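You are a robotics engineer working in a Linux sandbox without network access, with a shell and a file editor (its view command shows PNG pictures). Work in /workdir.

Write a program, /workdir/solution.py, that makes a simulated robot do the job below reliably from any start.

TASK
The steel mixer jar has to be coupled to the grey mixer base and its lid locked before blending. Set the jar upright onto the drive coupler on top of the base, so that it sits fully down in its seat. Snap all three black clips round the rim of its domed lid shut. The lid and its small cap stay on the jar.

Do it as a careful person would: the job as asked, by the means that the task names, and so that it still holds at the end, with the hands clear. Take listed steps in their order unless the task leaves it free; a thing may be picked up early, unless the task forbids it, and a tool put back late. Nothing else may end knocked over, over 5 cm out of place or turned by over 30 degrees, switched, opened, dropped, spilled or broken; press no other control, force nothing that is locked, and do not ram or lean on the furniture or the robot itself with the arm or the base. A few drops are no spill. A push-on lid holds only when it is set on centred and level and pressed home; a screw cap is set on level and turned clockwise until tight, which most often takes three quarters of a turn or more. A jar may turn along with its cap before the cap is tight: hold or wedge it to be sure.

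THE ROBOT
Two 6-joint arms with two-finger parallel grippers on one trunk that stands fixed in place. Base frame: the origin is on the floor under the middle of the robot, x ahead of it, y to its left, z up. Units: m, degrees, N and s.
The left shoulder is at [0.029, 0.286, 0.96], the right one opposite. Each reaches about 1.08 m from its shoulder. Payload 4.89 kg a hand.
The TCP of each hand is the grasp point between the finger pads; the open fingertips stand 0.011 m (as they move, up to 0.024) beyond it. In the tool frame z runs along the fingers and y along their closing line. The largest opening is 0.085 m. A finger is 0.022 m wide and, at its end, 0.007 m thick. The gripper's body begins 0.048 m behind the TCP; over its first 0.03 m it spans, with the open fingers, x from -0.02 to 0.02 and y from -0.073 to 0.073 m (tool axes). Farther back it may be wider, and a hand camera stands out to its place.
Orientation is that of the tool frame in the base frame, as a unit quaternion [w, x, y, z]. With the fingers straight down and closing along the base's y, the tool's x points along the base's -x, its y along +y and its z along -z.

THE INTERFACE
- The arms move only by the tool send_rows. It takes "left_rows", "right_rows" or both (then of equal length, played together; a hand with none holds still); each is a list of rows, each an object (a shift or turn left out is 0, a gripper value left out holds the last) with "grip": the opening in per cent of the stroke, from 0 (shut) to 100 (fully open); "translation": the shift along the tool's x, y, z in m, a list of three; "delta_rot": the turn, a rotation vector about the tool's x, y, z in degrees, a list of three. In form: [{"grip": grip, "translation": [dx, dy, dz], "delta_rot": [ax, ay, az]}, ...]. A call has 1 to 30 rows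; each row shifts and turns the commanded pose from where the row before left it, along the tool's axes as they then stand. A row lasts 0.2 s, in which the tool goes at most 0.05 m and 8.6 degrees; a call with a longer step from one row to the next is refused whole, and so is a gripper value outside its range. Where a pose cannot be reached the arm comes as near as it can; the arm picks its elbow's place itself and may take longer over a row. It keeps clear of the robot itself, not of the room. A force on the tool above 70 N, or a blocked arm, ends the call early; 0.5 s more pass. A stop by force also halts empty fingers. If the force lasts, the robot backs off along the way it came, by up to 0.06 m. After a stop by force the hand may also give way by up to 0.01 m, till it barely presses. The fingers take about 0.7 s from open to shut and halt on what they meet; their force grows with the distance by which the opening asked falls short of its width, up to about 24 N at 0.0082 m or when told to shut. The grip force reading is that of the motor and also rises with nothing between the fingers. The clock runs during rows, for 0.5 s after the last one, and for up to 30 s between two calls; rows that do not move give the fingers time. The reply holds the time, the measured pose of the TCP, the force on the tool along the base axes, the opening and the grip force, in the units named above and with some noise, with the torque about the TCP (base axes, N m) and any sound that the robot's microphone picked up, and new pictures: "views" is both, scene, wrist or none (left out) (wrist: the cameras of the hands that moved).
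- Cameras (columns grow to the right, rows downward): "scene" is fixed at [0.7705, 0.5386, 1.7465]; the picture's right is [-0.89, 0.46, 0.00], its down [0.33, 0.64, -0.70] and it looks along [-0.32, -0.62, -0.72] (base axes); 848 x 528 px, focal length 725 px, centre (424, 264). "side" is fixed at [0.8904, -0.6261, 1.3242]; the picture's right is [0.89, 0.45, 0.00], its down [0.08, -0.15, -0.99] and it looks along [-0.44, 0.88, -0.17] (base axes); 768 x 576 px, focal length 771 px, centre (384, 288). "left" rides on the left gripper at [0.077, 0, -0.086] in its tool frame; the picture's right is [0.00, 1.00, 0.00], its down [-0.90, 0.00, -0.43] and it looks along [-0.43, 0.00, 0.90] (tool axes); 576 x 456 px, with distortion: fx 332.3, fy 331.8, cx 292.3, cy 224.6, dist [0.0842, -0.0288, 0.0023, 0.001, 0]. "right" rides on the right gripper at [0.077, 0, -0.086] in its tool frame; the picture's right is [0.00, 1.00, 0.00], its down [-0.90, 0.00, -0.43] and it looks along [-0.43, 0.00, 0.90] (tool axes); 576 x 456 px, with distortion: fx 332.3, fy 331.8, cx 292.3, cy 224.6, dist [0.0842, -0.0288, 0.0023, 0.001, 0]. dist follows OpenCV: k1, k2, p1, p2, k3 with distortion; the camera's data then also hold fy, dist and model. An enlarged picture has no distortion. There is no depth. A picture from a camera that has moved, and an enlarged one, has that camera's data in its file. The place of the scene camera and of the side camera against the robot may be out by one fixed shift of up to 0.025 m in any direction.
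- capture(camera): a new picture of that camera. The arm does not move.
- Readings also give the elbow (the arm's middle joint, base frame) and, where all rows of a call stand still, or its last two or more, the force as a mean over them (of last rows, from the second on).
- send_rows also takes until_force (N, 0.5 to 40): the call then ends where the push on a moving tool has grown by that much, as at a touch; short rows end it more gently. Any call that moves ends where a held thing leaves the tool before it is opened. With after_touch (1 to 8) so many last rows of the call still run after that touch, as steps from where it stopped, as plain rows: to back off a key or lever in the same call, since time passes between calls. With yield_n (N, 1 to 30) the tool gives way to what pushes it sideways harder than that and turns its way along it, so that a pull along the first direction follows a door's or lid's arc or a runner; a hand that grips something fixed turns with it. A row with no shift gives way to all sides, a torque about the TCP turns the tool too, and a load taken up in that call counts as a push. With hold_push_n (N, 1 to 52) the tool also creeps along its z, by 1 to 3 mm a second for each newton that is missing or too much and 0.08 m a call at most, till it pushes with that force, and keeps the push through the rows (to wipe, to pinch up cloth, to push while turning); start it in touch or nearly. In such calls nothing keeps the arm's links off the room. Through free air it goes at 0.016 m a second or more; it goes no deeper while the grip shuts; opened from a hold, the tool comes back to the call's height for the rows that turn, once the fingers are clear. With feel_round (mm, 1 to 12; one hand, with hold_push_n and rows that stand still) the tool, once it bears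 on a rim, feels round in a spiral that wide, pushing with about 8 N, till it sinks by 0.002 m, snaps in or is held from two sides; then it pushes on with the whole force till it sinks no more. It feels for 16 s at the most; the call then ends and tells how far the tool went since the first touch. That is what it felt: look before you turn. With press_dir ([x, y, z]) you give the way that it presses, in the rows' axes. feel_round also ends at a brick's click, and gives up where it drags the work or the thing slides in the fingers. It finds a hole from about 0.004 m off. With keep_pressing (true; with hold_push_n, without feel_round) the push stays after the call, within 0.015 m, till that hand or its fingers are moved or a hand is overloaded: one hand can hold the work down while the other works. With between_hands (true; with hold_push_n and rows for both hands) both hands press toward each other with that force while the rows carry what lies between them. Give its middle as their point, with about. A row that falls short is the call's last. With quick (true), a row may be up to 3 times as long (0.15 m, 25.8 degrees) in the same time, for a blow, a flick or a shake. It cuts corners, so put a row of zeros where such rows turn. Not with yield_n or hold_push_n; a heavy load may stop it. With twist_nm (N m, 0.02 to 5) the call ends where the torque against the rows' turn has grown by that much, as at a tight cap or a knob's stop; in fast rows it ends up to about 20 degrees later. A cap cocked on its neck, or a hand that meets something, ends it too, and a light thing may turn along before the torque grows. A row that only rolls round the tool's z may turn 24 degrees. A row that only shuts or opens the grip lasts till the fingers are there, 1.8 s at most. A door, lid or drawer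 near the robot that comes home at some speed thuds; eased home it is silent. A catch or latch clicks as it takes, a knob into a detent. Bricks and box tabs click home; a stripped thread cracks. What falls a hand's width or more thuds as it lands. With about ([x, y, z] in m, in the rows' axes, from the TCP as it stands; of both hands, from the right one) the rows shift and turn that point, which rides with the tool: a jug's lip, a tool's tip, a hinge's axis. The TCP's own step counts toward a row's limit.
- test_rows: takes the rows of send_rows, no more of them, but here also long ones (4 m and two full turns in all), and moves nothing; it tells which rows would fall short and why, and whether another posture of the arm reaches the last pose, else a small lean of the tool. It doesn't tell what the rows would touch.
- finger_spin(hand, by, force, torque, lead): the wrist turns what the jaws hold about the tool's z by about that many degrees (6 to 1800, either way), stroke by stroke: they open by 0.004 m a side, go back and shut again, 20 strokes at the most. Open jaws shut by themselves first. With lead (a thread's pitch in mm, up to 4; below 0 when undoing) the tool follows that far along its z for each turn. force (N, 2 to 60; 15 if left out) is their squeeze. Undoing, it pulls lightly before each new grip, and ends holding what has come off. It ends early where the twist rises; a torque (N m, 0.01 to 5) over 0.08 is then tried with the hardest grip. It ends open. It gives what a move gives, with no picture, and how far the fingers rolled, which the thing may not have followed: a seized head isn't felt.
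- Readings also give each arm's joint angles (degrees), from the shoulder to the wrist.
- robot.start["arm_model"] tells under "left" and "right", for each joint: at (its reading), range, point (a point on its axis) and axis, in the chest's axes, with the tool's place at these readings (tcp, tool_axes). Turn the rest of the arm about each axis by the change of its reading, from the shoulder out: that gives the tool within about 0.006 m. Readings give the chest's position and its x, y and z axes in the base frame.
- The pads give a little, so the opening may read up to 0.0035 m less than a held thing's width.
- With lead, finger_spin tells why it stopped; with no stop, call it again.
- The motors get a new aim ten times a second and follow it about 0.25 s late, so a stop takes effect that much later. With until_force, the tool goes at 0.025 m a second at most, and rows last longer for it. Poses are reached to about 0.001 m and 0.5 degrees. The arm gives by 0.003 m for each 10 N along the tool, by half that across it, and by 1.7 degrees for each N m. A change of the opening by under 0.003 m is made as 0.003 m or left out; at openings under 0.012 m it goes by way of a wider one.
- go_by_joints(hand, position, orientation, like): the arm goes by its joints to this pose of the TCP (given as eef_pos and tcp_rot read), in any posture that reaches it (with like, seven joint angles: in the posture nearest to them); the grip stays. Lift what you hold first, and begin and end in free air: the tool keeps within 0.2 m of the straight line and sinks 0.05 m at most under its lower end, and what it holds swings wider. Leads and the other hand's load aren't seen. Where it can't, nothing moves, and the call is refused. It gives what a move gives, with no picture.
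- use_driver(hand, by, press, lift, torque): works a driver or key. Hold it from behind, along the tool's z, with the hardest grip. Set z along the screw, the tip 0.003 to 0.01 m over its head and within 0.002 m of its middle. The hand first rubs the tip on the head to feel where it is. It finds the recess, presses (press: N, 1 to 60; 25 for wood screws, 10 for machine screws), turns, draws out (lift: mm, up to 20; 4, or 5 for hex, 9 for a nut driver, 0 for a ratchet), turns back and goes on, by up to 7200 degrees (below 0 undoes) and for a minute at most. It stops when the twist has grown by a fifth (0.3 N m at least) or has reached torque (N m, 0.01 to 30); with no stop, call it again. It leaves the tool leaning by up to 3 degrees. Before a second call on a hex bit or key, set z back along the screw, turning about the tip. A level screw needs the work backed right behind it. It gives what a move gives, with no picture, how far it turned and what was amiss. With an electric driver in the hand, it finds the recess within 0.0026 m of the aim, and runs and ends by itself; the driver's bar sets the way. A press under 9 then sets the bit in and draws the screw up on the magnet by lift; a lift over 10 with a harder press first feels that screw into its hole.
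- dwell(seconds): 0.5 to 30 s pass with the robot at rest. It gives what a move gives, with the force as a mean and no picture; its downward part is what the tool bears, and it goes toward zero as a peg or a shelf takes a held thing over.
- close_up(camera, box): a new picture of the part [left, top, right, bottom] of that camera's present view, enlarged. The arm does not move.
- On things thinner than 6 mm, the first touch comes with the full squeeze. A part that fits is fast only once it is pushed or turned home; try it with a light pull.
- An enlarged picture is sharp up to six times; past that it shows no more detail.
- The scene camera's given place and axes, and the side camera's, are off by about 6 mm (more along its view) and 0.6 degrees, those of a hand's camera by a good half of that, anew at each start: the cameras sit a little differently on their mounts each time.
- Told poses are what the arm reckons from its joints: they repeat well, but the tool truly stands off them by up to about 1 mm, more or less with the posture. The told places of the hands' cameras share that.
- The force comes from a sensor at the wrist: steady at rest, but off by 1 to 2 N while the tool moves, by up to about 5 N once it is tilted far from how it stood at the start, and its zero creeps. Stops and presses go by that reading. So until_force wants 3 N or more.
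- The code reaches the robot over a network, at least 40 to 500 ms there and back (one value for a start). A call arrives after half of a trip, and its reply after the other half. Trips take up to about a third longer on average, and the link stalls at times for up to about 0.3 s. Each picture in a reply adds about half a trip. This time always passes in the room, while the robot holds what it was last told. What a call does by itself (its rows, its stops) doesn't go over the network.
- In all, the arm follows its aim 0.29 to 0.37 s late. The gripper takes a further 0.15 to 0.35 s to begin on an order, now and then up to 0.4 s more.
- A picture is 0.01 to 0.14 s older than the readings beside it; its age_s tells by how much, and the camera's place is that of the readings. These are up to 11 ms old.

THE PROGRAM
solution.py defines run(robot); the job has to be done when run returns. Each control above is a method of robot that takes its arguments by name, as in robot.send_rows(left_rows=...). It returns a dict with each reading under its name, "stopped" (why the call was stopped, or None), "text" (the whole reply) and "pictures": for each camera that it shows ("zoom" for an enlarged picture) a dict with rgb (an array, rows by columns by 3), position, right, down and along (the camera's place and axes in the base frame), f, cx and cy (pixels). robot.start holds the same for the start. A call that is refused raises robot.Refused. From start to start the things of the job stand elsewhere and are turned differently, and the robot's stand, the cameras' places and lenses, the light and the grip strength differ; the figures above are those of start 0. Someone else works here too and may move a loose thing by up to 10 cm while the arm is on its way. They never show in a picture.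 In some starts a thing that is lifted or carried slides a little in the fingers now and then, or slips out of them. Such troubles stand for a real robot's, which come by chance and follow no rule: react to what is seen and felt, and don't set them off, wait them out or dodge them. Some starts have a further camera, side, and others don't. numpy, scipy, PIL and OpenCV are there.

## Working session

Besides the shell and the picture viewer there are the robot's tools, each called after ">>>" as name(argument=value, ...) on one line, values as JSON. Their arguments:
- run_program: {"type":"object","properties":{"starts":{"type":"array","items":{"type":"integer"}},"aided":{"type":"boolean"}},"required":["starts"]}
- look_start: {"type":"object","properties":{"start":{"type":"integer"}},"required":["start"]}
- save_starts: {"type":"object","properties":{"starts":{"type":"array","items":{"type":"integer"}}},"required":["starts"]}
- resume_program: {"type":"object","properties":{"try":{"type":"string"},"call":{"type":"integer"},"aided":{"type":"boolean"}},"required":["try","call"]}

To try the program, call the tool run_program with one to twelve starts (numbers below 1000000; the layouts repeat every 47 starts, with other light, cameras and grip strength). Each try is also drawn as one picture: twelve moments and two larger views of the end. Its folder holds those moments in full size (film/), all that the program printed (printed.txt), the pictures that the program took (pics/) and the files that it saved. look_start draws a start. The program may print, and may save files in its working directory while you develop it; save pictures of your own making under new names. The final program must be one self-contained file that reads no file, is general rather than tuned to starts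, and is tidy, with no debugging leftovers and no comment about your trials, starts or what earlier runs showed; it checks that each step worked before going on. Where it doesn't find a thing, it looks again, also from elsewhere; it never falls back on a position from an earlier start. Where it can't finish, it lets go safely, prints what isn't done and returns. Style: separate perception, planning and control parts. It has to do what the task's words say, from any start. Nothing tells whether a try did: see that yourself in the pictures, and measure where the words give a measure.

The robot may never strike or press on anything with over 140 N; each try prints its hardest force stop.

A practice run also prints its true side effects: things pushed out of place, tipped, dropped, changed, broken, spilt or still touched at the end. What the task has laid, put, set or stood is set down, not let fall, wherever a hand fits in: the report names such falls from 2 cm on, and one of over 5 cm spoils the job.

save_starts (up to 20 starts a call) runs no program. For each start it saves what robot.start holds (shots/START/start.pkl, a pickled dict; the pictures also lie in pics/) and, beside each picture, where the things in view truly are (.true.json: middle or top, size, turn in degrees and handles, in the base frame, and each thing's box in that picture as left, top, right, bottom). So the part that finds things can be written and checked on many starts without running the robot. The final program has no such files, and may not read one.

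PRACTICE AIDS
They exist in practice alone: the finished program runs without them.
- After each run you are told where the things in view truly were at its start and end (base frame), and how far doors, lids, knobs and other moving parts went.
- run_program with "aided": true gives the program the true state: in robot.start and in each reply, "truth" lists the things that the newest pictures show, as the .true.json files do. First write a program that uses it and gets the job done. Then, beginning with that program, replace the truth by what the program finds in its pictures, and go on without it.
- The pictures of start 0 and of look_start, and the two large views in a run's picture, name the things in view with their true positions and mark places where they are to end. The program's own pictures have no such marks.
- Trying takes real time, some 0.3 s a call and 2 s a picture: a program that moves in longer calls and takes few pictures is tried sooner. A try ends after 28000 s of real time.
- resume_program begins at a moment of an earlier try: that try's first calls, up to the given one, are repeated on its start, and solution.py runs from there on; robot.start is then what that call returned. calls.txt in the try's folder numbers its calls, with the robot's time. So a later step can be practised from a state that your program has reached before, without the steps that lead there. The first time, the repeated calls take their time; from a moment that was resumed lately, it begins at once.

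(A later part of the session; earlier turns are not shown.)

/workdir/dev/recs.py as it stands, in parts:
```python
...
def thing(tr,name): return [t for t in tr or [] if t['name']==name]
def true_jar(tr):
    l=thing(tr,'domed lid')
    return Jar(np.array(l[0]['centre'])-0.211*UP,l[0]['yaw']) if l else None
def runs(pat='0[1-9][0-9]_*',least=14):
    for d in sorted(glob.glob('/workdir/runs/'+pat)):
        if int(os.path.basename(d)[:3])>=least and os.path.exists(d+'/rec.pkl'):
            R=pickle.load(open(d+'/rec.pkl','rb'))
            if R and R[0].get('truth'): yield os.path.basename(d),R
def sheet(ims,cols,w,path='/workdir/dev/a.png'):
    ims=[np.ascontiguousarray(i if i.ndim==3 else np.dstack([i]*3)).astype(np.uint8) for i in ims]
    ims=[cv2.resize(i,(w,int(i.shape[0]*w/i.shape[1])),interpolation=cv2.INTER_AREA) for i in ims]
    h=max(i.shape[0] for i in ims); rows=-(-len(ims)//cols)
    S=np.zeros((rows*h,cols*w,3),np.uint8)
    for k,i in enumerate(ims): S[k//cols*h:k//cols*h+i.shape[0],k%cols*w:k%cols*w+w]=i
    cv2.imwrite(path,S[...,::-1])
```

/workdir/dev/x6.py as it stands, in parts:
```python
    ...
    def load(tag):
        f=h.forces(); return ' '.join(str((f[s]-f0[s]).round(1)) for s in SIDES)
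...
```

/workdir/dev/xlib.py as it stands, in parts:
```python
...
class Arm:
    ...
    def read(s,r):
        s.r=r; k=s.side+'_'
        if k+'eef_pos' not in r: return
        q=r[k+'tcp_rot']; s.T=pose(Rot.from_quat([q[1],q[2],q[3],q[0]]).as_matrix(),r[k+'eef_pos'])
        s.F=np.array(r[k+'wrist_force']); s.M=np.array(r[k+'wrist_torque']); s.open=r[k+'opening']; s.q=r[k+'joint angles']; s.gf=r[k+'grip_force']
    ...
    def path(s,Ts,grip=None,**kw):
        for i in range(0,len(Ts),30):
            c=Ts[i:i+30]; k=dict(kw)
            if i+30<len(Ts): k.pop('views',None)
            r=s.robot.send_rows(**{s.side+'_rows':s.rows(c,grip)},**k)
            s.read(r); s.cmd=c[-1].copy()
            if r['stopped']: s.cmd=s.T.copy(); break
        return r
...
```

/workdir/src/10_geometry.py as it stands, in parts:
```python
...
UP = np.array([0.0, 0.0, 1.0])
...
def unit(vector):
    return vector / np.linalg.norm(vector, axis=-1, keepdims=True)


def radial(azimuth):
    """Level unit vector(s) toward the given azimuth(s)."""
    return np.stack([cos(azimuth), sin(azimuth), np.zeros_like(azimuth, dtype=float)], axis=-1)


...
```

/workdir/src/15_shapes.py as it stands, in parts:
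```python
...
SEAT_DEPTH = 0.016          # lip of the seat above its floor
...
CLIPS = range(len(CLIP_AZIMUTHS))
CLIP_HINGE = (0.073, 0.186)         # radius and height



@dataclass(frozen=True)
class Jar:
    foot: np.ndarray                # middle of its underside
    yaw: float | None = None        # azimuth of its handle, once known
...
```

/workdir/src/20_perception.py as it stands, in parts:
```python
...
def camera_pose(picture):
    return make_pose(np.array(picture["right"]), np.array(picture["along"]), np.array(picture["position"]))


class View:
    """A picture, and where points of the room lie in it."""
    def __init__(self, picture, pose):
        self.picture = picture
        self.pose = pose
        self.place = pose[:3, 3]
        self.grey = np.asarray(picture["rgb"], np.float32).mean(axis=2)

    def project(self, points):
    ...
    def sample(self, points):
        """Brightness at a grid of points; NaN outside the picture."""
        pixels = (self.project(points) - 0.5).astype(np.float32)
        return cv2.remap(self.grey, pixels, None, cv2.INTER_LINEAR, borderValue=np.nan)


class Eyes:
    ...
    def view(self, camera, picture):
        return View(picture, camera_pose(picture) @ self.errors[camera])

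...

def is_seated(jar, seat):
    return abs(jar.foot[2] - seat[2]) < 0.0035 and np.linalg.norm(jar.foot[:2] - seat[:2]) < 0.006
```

View /workdir/dev/a.png

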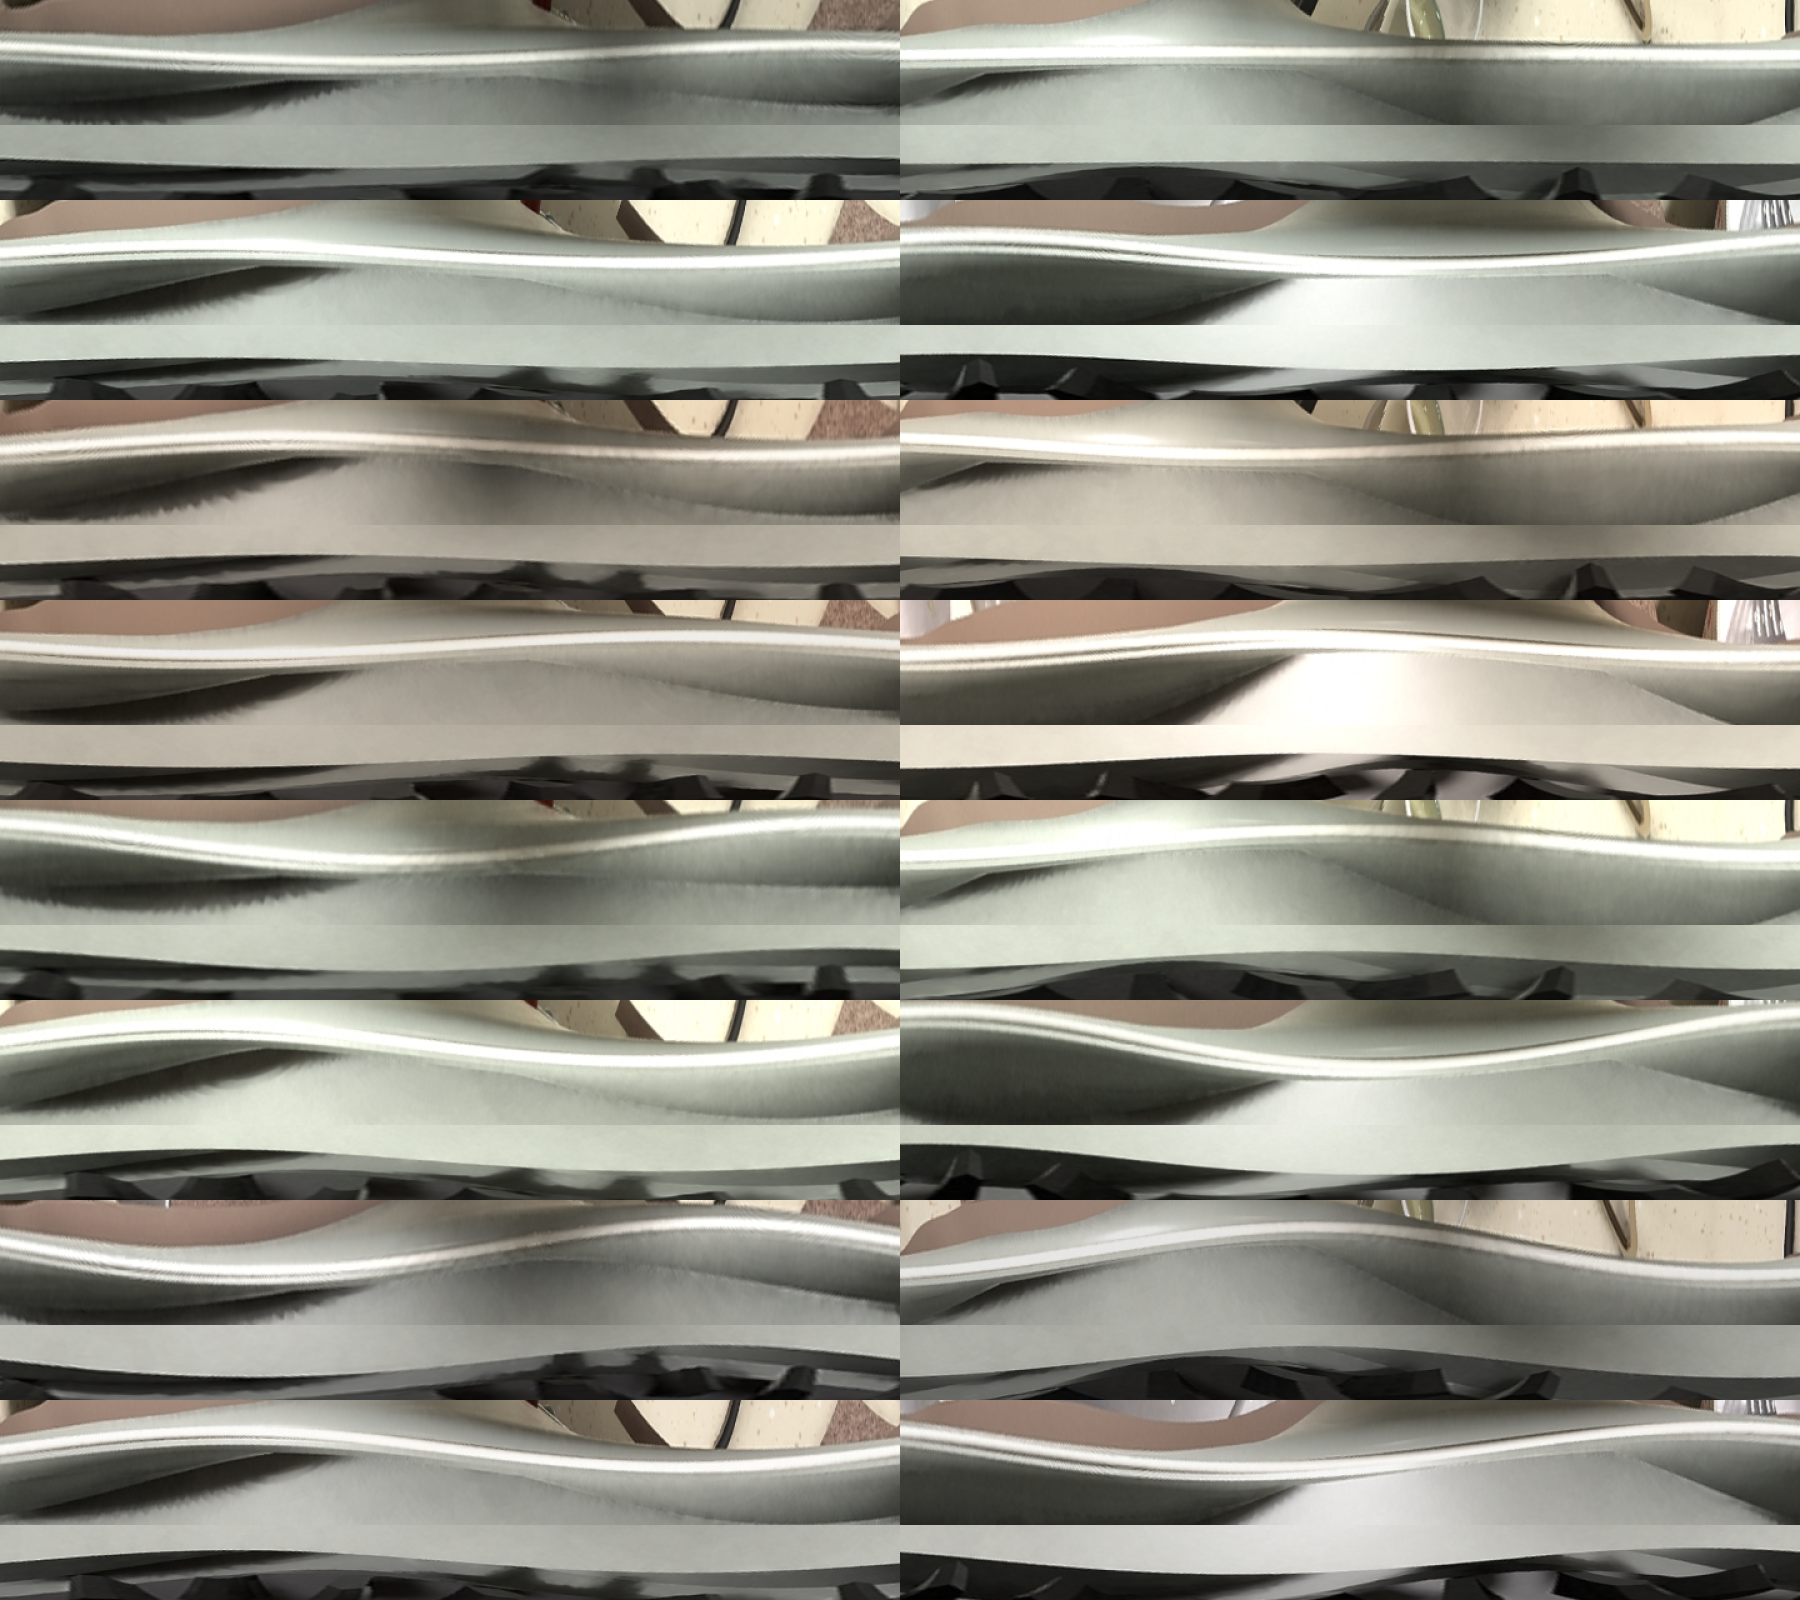

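View /workdir/dev/b.png

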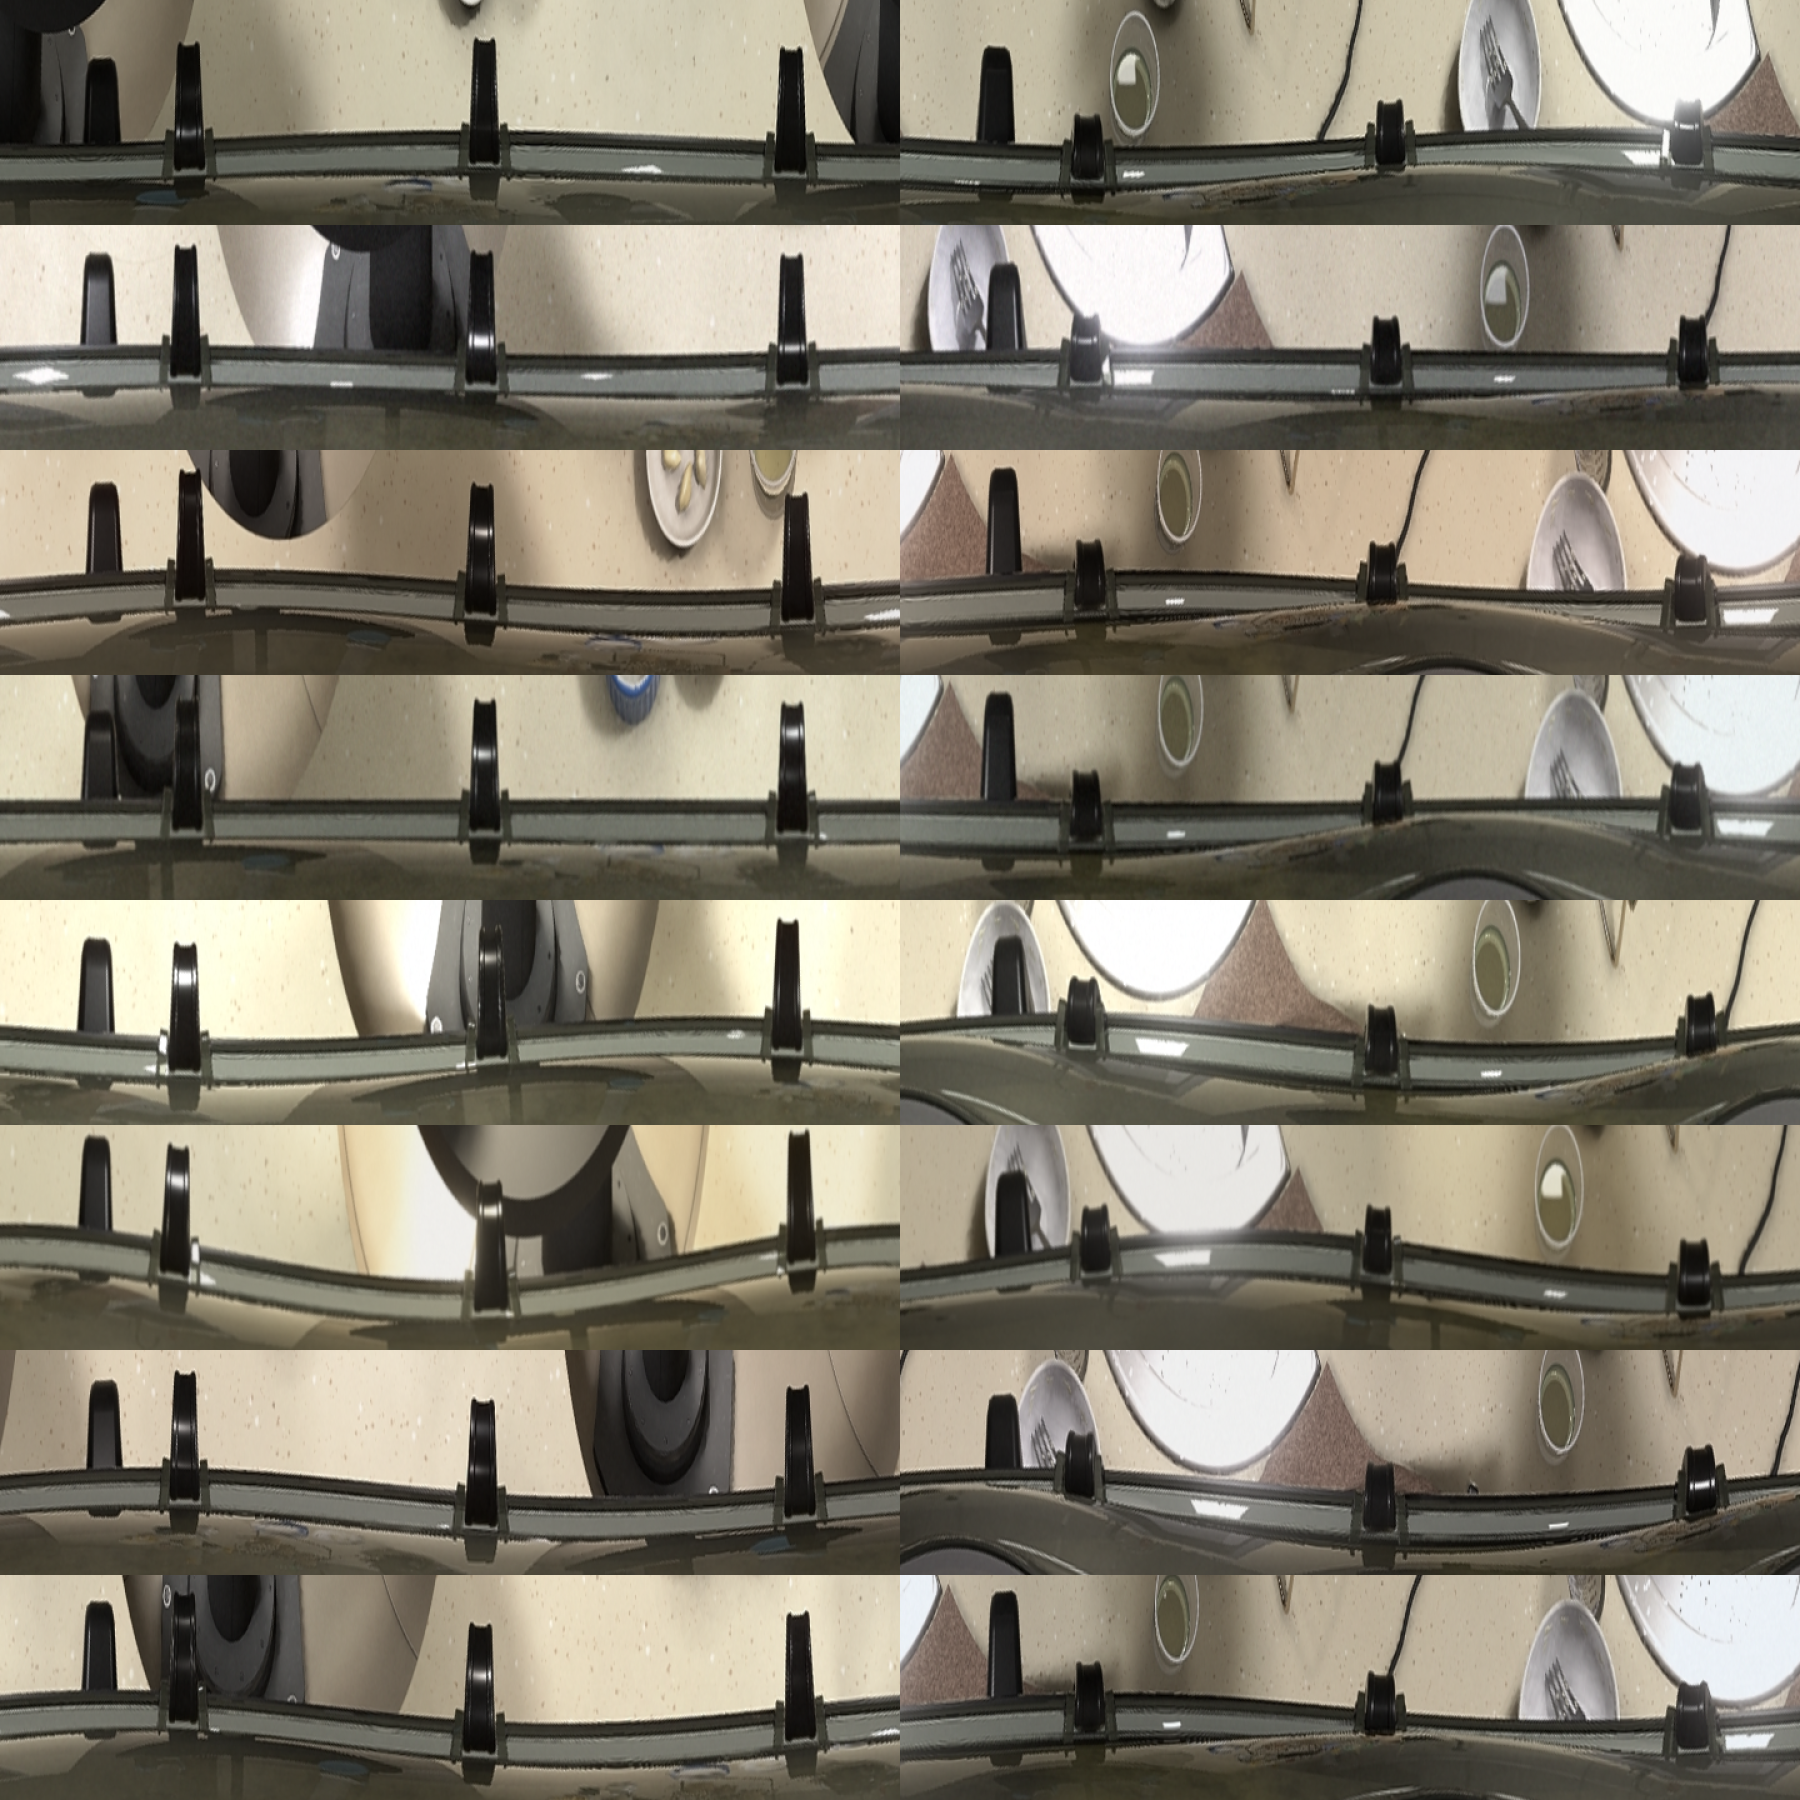

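```bash
cd /workdir/dev && cat >> recs.py <<'EOF'
import json
def shots():
    for k in range(47):
        p=f'/workdir/shots/{k}/start.pkl'
        if os.path.exists(p):
            s=pickle.load(open(p,'rb')); t=json.load(open(f'/workdir/shots/{k}/pics/000_scene.true.json'))
            yield k,s,(t if isinstance(t,list) else t.get('things',t))
def rect(view,c,half,n=160):
    a=np.linspace(half,-half,n); P=c+np.stack([*np.meshgrid(a,a,indexing='ij'),np.zeros((n,n))],-1)
    return cv2.remap(np.asarray(view.picture['rgb']),(view.project(P)-0.5).astype(np.float32),None,cv2.INTER_LINEAR)
EOF
cat > t5.py <<'EOF'
from recs import *
A=[];B=[]
for k,s,t in shots():
    p=s['pictures']['scene']; v=View(p,camera_pose(p)); j=true_jar(t); seat=thing(t,'mixer jar seat')
    A.append(rect(v,j.foot+0.175*UP,0.16,200))
    if seat: B.append(rect(v,np.array(seat[0]['top'])+0.016*UP,0.16,200))
    else: print(k,'no seat')
sheet(A+B,10,190,'a.png')
EOF
python3 t5.py
```

```text
(no output)
```

View /workdir/dev/a.png

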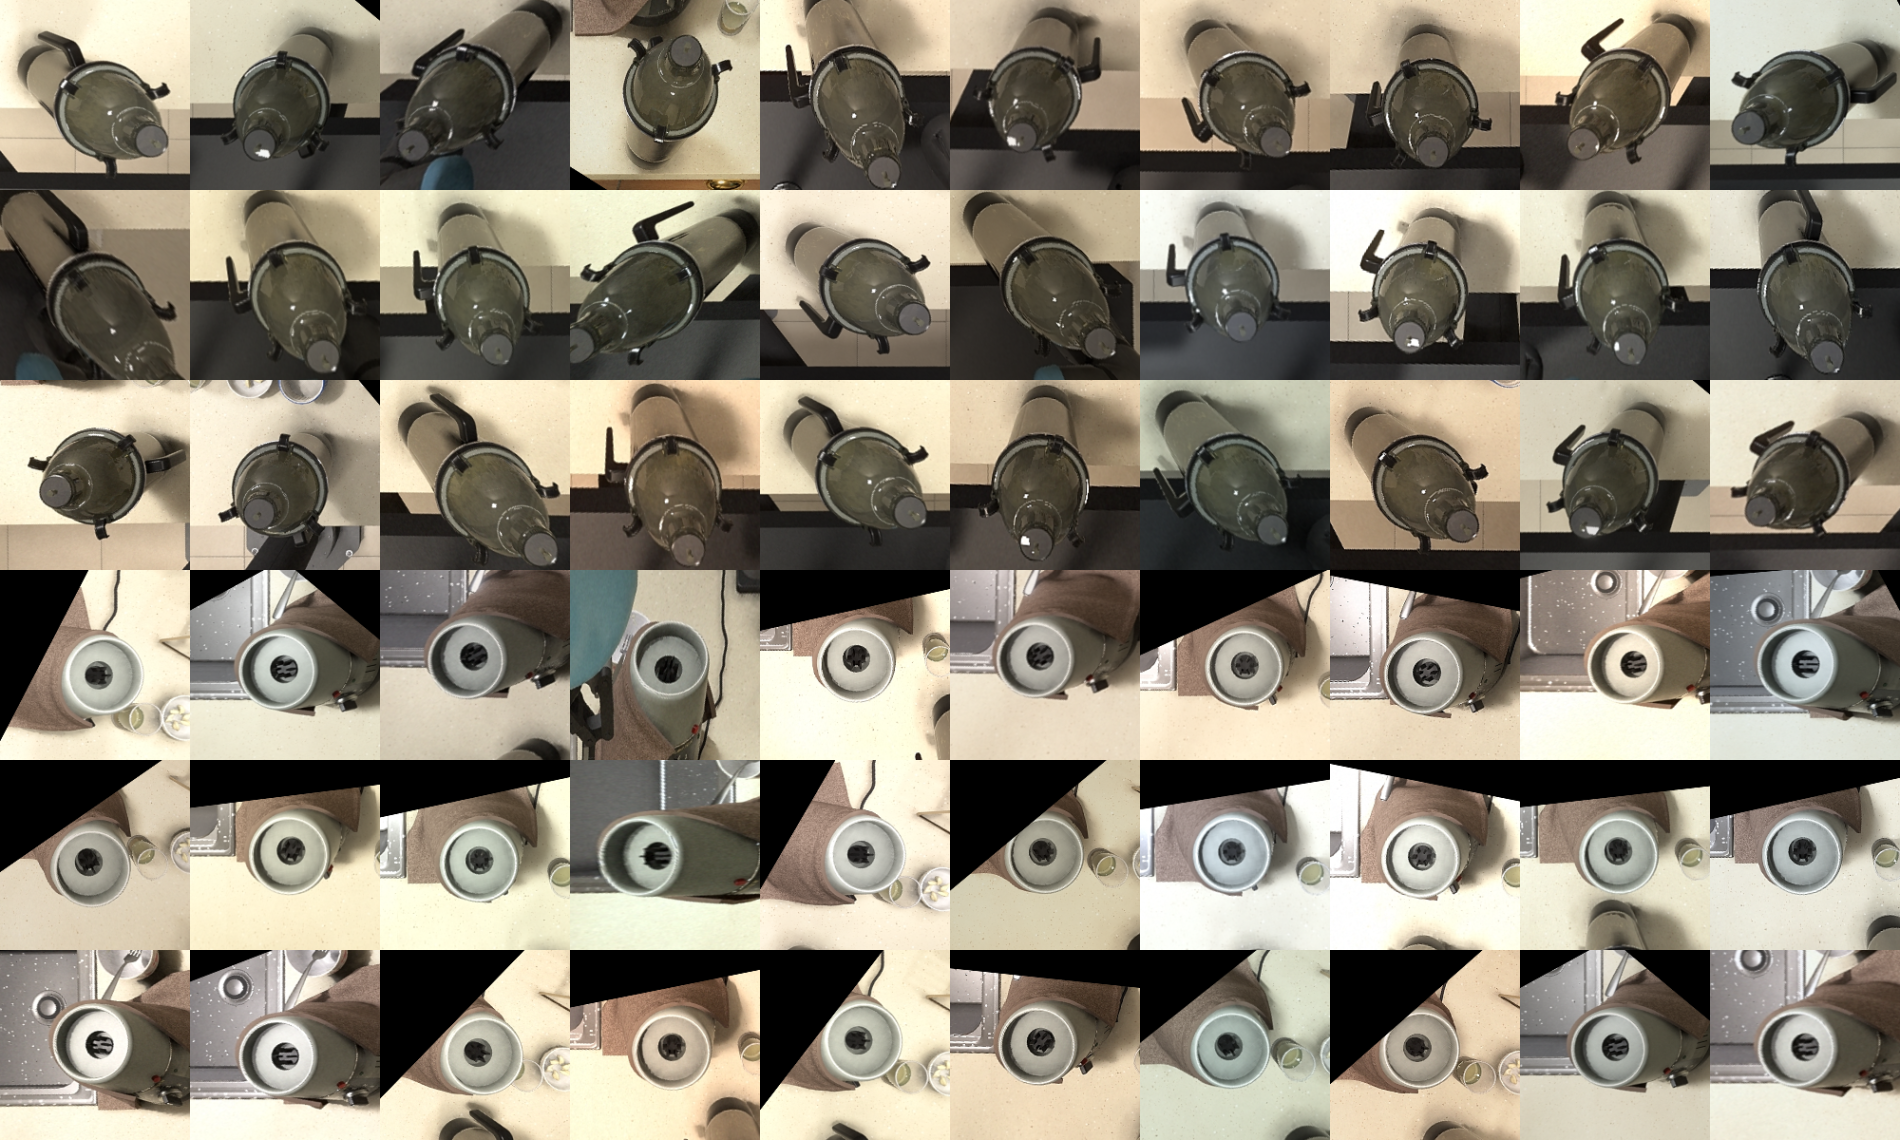

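```bash
cd /workdir && python3 - <<'EOF'
s=open('src/15_shapes.py').read()
s=s.replace('''CLIP_HINGE = (0.073, 0.186)         # radius and height


''','''CLIP_HINGE = (0.073, 0.186)         # radius and height

# Level circles at which the brightness changes: radius, height, and 1 where the outside is the lighter, else -1.
SEAT_EDGES = ((0.0235, 0.0, 1), (0.0583, SEAT_DEPTH, 1), (0.0605, SEAT_DEPTH, -1))      # coupler's hole, white lip
JAR_EDGES = ((0.068, 0.172, 1), (0.075, 0.172, -1), (0.079, 0.170, 1))                  # light gasket, dark rim

''')
open('src/15_shapes.py','w').write(s)
s=open('src/20_perception.py').read()
s=s.replace('''        self.grey = np.asarray(picture["rgb"], np.float32).mean(axis=2)
''','''        self.grey = np.log(np.asarray(picture["rgb"], np.float32).mean(axis=2) + 12.0)
''').replace('"""Brightness at a grid of points; NaN outside the picture."""','"""Logarithm of the brightness at a grid of points; NaN outside the picture."""')
s=s[:s.index('def is_seated')]+'''def match_edges(view, edges, middle, half, rises=(0.0,)):
    """Where within half of the middle, and at which rise over it, the circles fit best, and how well (up to 1)."""
    cell = np.clip(np.linalg.norm(middle - view.place) / view.picture["f"], 0.001, 0.0018)
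    rim = int(max(edges)[0] / cell) + 3
    line = np.arange(-int(half / cell) - rim, int(half / cell) + rim + 1) * cell
    grid = middle + np.stack(np.meshgrid(line, line, [0.0]), axis=-1)[:, :, 0]
    x, y = np.meshgrid(*[np.arange(-rim, rim + 1) * cell] * 2)
    distance = np.hypot(x, y) + 1e-9
    best = (-1.0, middle)
    for rise in rises:
        votes = 0.0
        for radius, height, sign in edges:
            plan = cv2.GaussianBlur(view.sample(grid + (rise + height) * UP), (5, 5), 0.8)
            slopes = np.nan_to_num(np.gradient(plan)[::-1])
            slopes /= np.hypot(*slopes) + 0.03
            ring = np.maximum(1.0 - np.abs(distance - radius) / cell, 0.0)
            for slope, outward in zip(slopes, (x / distance, y / distance)):
                votes = votes + cv2.filter2D(slope, -1, sign * outward * ring / ring.sum())
        votes = votes[rim:-rim, rim:-rim] / len(edges)
        peak = np.unravel_index(np.argmax(votes), votes.shape)
        if votes[peak] > best[0]:
            best = (votes[peak], grid[rim:-rim, rim:-rim][peak] + rise * UP)
    return best[1], best[0]


def trace_edge(view, middle, edge, window):
    """Points of an expected circle, their outward directions and how far outward of them the picture has its edge."""
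    radius, height, sign = edge
    outward, offsets = radial(np.arange(0.0, 360.0, 2.0)), np.arange(-window - 0.001, window + 0.00101, 0.0001)
    points = middle + height * UP + radius * outward
    strip = view.sample(points[:, None] + offsets[:, None] * outward[:, None])
    slopes = sign * np.nan_to_num(np.gradient(cv2.GaussianBlur(strip, (13, 3), 2.5), offsets, axis=1))[:, 9:-9]
    steepest = slopes.argmax(axis=1)
    found = (slopes.max(axis=1) > 40.0) & (steepest > 0) & (steepest < slopes.shape[1] - 1)
    return points[found], outward[found], offsets[9:-9][steepest[found]]


def fit_edges(view, edges, middle):
    """The middle of the circles to a fraction of a pixel, and the share of their length that was seen there."""
    for window in (0.003, 0.002, 0.0012, 0.001):
        points, outward, offsets = map(np.concatenate, zip(*(trace_edge(view, middle, edge, window) for edge in edges)))
        if len(offsets) < 30:
            return middle, 0.0
        rays = points - view.place
        effects = np.column_stack([outward[:, :2], -np.sum(outward * rays, axis=1) / rays[:, 2]])
        fit = least_squares(lambda shift: (effects @ shift - offsets) / window, np.zeros(3), loss="cauchy", f_scale=0.25)
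        middle = middle + fit.x
    return middle, np.sum(np.abs(fit.fun) < 0.5) / (180 * len(edges))


'''+s[s.index('def is_seated'):]
open('src/20_perception.py','w').write(s)
EOF
cd dev && cat > t6.py <<'EOF'
from recs import *
import time
def calib(sight):
    A=np.vstack([np.hstack([np.eye(3),-p[:3,:3]]) for p,_ in sight]+[np.hstack([np.zeros((3,3)),0.12*np.eye(3)])])
    b=np.concatenate([s for _,s in sight]+[np.zeros(3)])
    x=np.linalg.lstsq(A,b,rcond=None)[0]; return x[:3],x[3:],(A@x-b)[:-3].reshape(-1,3)
def shape(view,mid,edge,acc):
    p,o,off=trace_edge(view,mid,edge,0.0015); rays=p-view.place
    acc.append(np.column_stack([np.ones(len(p)),-np.sum(o*rays,1)/rays[:,2],off]))
AS=[[] for _ in SEAT_EDGES]; AJ=[[] for _ in JAR_EDGES]
for n,R in runs():
    sight=[]
    for r in [r for r in R if r['tag']=='seat']:
        v=View(r['picture'],r['pose']); t=time.time()
        m,s=match_edges(v,SEAT_EDGES,r['seat'],0.04); m2,s2=fit_edges(v,SEAT_EDGES,m)
        sight.append((v.pose,m2)); print('  %.2f %.2f %.2fs'%(s,s2,time.time()-t),end='')
        for e,a in zip(SEAT_EDGES,AS): shape(v,m2,e,a)
    S,e,res=calib(sight); print('\n',n,'seat err',((S-r['seat'])*1000).round(2),'cam',(e*1000).round(1),'res',(np.abs(res).max(0)*1000).round(2))
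    E=np.eye(4); E[:3,3]=e
    for r in [r for r in R if r['tag']=='jar']:
        v=View(r['picture'],r['pose']@E); j=true_jar(r['truth'])
        m,s=match_edges(v,JAR_EDGES,j.foot,0.1); m2,s2=fit_edges(v,JAR_EDGES,m)
        print('      jar %.2f %.2f'%(s,s2),((m-j.foot)*1000).round(1),((m2-j.foot)*1000).round(1),'tilt %.0f'%np.degrees(np.arccos(unit(v.place-j.foot-0.17*UP)[2])))
        for e_,a in zip(JAR_EDGES,AJ): shape(v,np.append(m2[:2],j.foot[2]) if 0 else m2,e_,a)
for E_,A in ((SEAT_EDGES,AS),(JAR_EDGES,AJ)):
    for e,a in zip(E_,A):
        a=np.vstack(a); f=least_squares(lambda x:(a[:,:2]@x-a[:,2])*1000,[0,0],loss='cauchy',f_scale=0.2)
        print(e,'->',np.array(e[:2])+f.x,len(a),np.median(abs(f.fun)))
EOF
python3 t6.py
```

```text
  0.81 0.89 0.05s  0.74 0.89 0.04s  0.74 0.70 0.05s  0.77 0.58 0.05s
 014_start1 seat err [ 1.26  0.71 -0.18] cam [ 1.3 -0.3 -1.5] res [0.74 0.39 2.11]
      jar 0.44 0.72 [ 1. -1.  0.] [1.  0.8 3.5] tilt 2
      jar 0.58 0.75 [0. 0. 0.] [0.7 0.4 2.7] tilt 6
      jar 0.60 0.74 [1. 0. 0.] [1.1 0.7 2.6] tilt 6
  0.37 0.90 0.05s  0.34 0.93 0.05s  0.35 0.82 0.05s  0.40 0.59 0.05s
 014_start2 seat err [0.37 1.33 0.32] cam [-0.8 -0.3 10.1] res [0.76 0.23 1.75]
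      jar 0.39 0.63 [ 0. -1.  0.] [0.3 0.6 4. ] tilt 2
      jar 0.49 0.63 [ 0. -1.  0.] [0.2 0.2 4. ] tilt 1
      jar 0.55 0.68 [0. 1. 0.] [0.5 1.3 3.6] tilt 6
      jar 0.57 0.71 [0. 1. 0.] [0.1 1.4 3.4] tilt 6
  0.54 0.91 0.04s  0.45 0.94 0.04s  0.50 0.91 0.04s  0.54 0.56 0.05s
 014_start4 seat err [-0.59  0.33  1.09] cam [-1.7 -0.3  3.9] res [1.27 0.35 3.07]
      jar 0.38 0.74 [-2. -3.  0.] [-1.2  0.1  5.6] tilt 2
      jar 0.41 0.77 [-1. -2.  0.] [-0.3  0.4  5.3] tilt 1
      jar 0.50 0.65 [ 0. -2.  0.] [-0.6 -0.8  5. ] tilt 12
      jar 0.51 0.70 [ 0. -2.  0.] [-0.6 -0.7  4.8] tilt 11
  0.36 0.85 0.04s  0.32 0.99 0.04s  0.36 0.92 0.04s  0.38 0.58 0.04s
 014_start6 seat err [-0.29  0.91  1.69] cam [ 0.3 -0.9  8.7] res [1.37 0.32 3.21]
      jar 0.32 0.71 [ 1. -2.  0.] [0.  0.2 5.8] tilt 2
      jar 0.42 0.66 [ 1. -1.  0.] [0.3 0.1 5.3] tilt 12
      jar 0.42 0.66 [2. 0. 0.] [0.4 0.3 5.2] tilt 11
  0.41 0.91 0.04s  0.34 0.82 0.05s  0.44 0.59 0.04s  0.39 0.58 0.05s
 015_start0 seat err [0.96 0.56 0.01] cam [ 3.1 -0.8  7.1] res [0.97 1.14 1.79]
      jar 0.41 0.69 [1. 1. 0.] [0.7 0.2 3.9] tilt 3
      jar 0.58 0.66 [2. 0. 0.] [1.3 0.4 3.9] tilt 11
      jar 0.58 0.65 [2. 0. 0.] [1.2 0.5 3.8] tilt 12
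  0.33 0.91 0.05s  0.29 0.94 0.05s  0.42 0.91 0.04s  0.30 0.59 0.05s
 015_start3 seat err [1.39 0.31 1.45] cam [ 1.6 -6.4  7.9] res [1.06 0.43 2.54]
      jar 0.47 0.65 [2. 1. 0.] [1.8 0.1 3.9] tilt 2
      jar 0.52 0.71 [ 0. -1.  0.] [ 0.7 -0.3  4. ] tilt 4
      jar 0.49 0.69 [1. 0. 0.] [1.2 0.5 4.2] tilt 5
  0.54 0.91 0.05s  0.70 0.91 0.04s  0.64 0.59 0.05s  0.59 0.56 0.05s
 015_start5 seat err [-0.61 -0.56  0.06] cam [3.8 1.6 1.8] res [1.13 0.86 2.4 ]
      jar 0.37 0.74 [ 0. -1.  0.] [-0.9 -0.6  5.2] tilt 2
      jar 0.37 0.84 [-2. -2.  0.] [-1.3 -0.1  5.5] tilt 1
      jar 0.47 0.68 [ 0. -2.  0.] [-0.3 -0.5  4.9] tilt 12
      jar 0.46 0.69 [ 0. -2.  0.] [-0.2 -0.5  5. ] tilt 12
  0.59 0.91 0.04s  0.41 0.98 0.04s  0.53 0.93 0.04s  0.61 0.57 0.05s
 015_start7 seat err [0.6  0.58 0.88] cam [-3.9 -1.4  3.6] res [0.75 0.29 2.41]
      jar 0.45 0.72 [1. 0. 0.] [0.4 0.7 4. ] tilt 2
      jar 0.45 0.77 [ 1. -1.  0.] [0.8 0.4 4.1] tilt 1
      jar 0.55 0.67 [ 1. -1.  0.] [ 0.3 -0.4  4.3] tilt 11
      jar 0.56 0.70 [1. 0. 0.] [0.6 0.3 4.1] tilt 11
  0.79 0.89 0.05s  0.76 0.97 0.04s  0.79 0.58 0.05s  0.74 0.56 0.04s
 015_start8 seat err [-0.06  0.35 -0.15] cam [ 1.8 -0.4 -1.4] res [1.33 1.23 2.38]
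      jar 0.38 0.68 [0. 0. 0.] [-1.1  0.6  4.6] tilt 2
      jar 0.55 0.64 [ 0. -1.  0.] [-0.6 -0.5  4.4] tilt 12
      jar 0.57 0.66 [ 1. -1.  0.] [ 0.1 -0.5  4.2] tilt 11
  0.34 0.89 0.04s  0.38 0.91 0.04s  0.40 0.88 0.04s  0.38 0.57 0.04s
 015_start9 seat err [-0.81  0.43  0.24] cam [5.  1.8 9.8] res [0.96 0.31 2.53]
      jar 0.40 0.74 [-1.  0.  0.] [-1.2  0.5  4.6] tilt 3
      jar 0.44 0.69 [-1. -2.  0.] [-0.8  0.7  4.4] tilt 1
      jar 0.55 0.66 [-1.  0.  0.] [-0.4  0.5  3.7] tilt 7
      jar 0.53 0.68 [-1.  0.  0.] [-0.7  0.2  3.5] tilt 7
(0.0235, 0.0, 1) -> [0.0235 0.0001] 7091 0.13856261566095335
(0.0583, 0.016, 1) -> [0.0584 0.0158] 6145 0.14901459218442217
(0.0605, 0.016, -1) -> [0.0605 0.0161] 6760 0.13168476295282613
(0.068, 0.172, 1) -> [0.067  0.1782] 5950 0.3508973236107119
(0.075, 0.172, -1) -> [0.0749 0.1717] 5746 0.08302754275649557
(0.079, 0.17, 1) -> [0.0792 0.1695] 5891 0.09879320259773697
```

```bash
cd /workdir/dev && cat > t7.py <<'EOF'
from recs import *
A=[]
def polar(view,c,r0,r1,n=160,m=720,yaw=0):
    az=np.arange(m)*360/m+yaw; r=np.linspace(r1,r0,n)
    P=c+r[:,None,None]*radial(az)[None]
    px=(view.project(P)-0.5).astype(np.float32)
    return cv2.remap(np.asarray(view.picture['rgb']),px,None,cv2.INTER_LINEAR)
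for n,R in list(runs())[:8:3]:
    for r in [r for r in R if r['tag']=='seat']:
        v=View(r['picture'],r['pose'])
        m,s=match_edges(v,SEAT_EDGES,r['seat'],0.04); m2,s2=fit_edges(v,SEAT_EDGES,m)
        a=polar(v,m2+0.016*UP,0.0545,0.0645,101); b=polar(v,m2,0.0205,0.0265,61)
        a[[40,62],::6]=(255,0,0); b[30,::6]=(255,0,0)
        A.append(np.vstack([a,b]))
sheet(A,2,900,'a.png')
EOF
python3 t7.py
```

```text
(no output)
```

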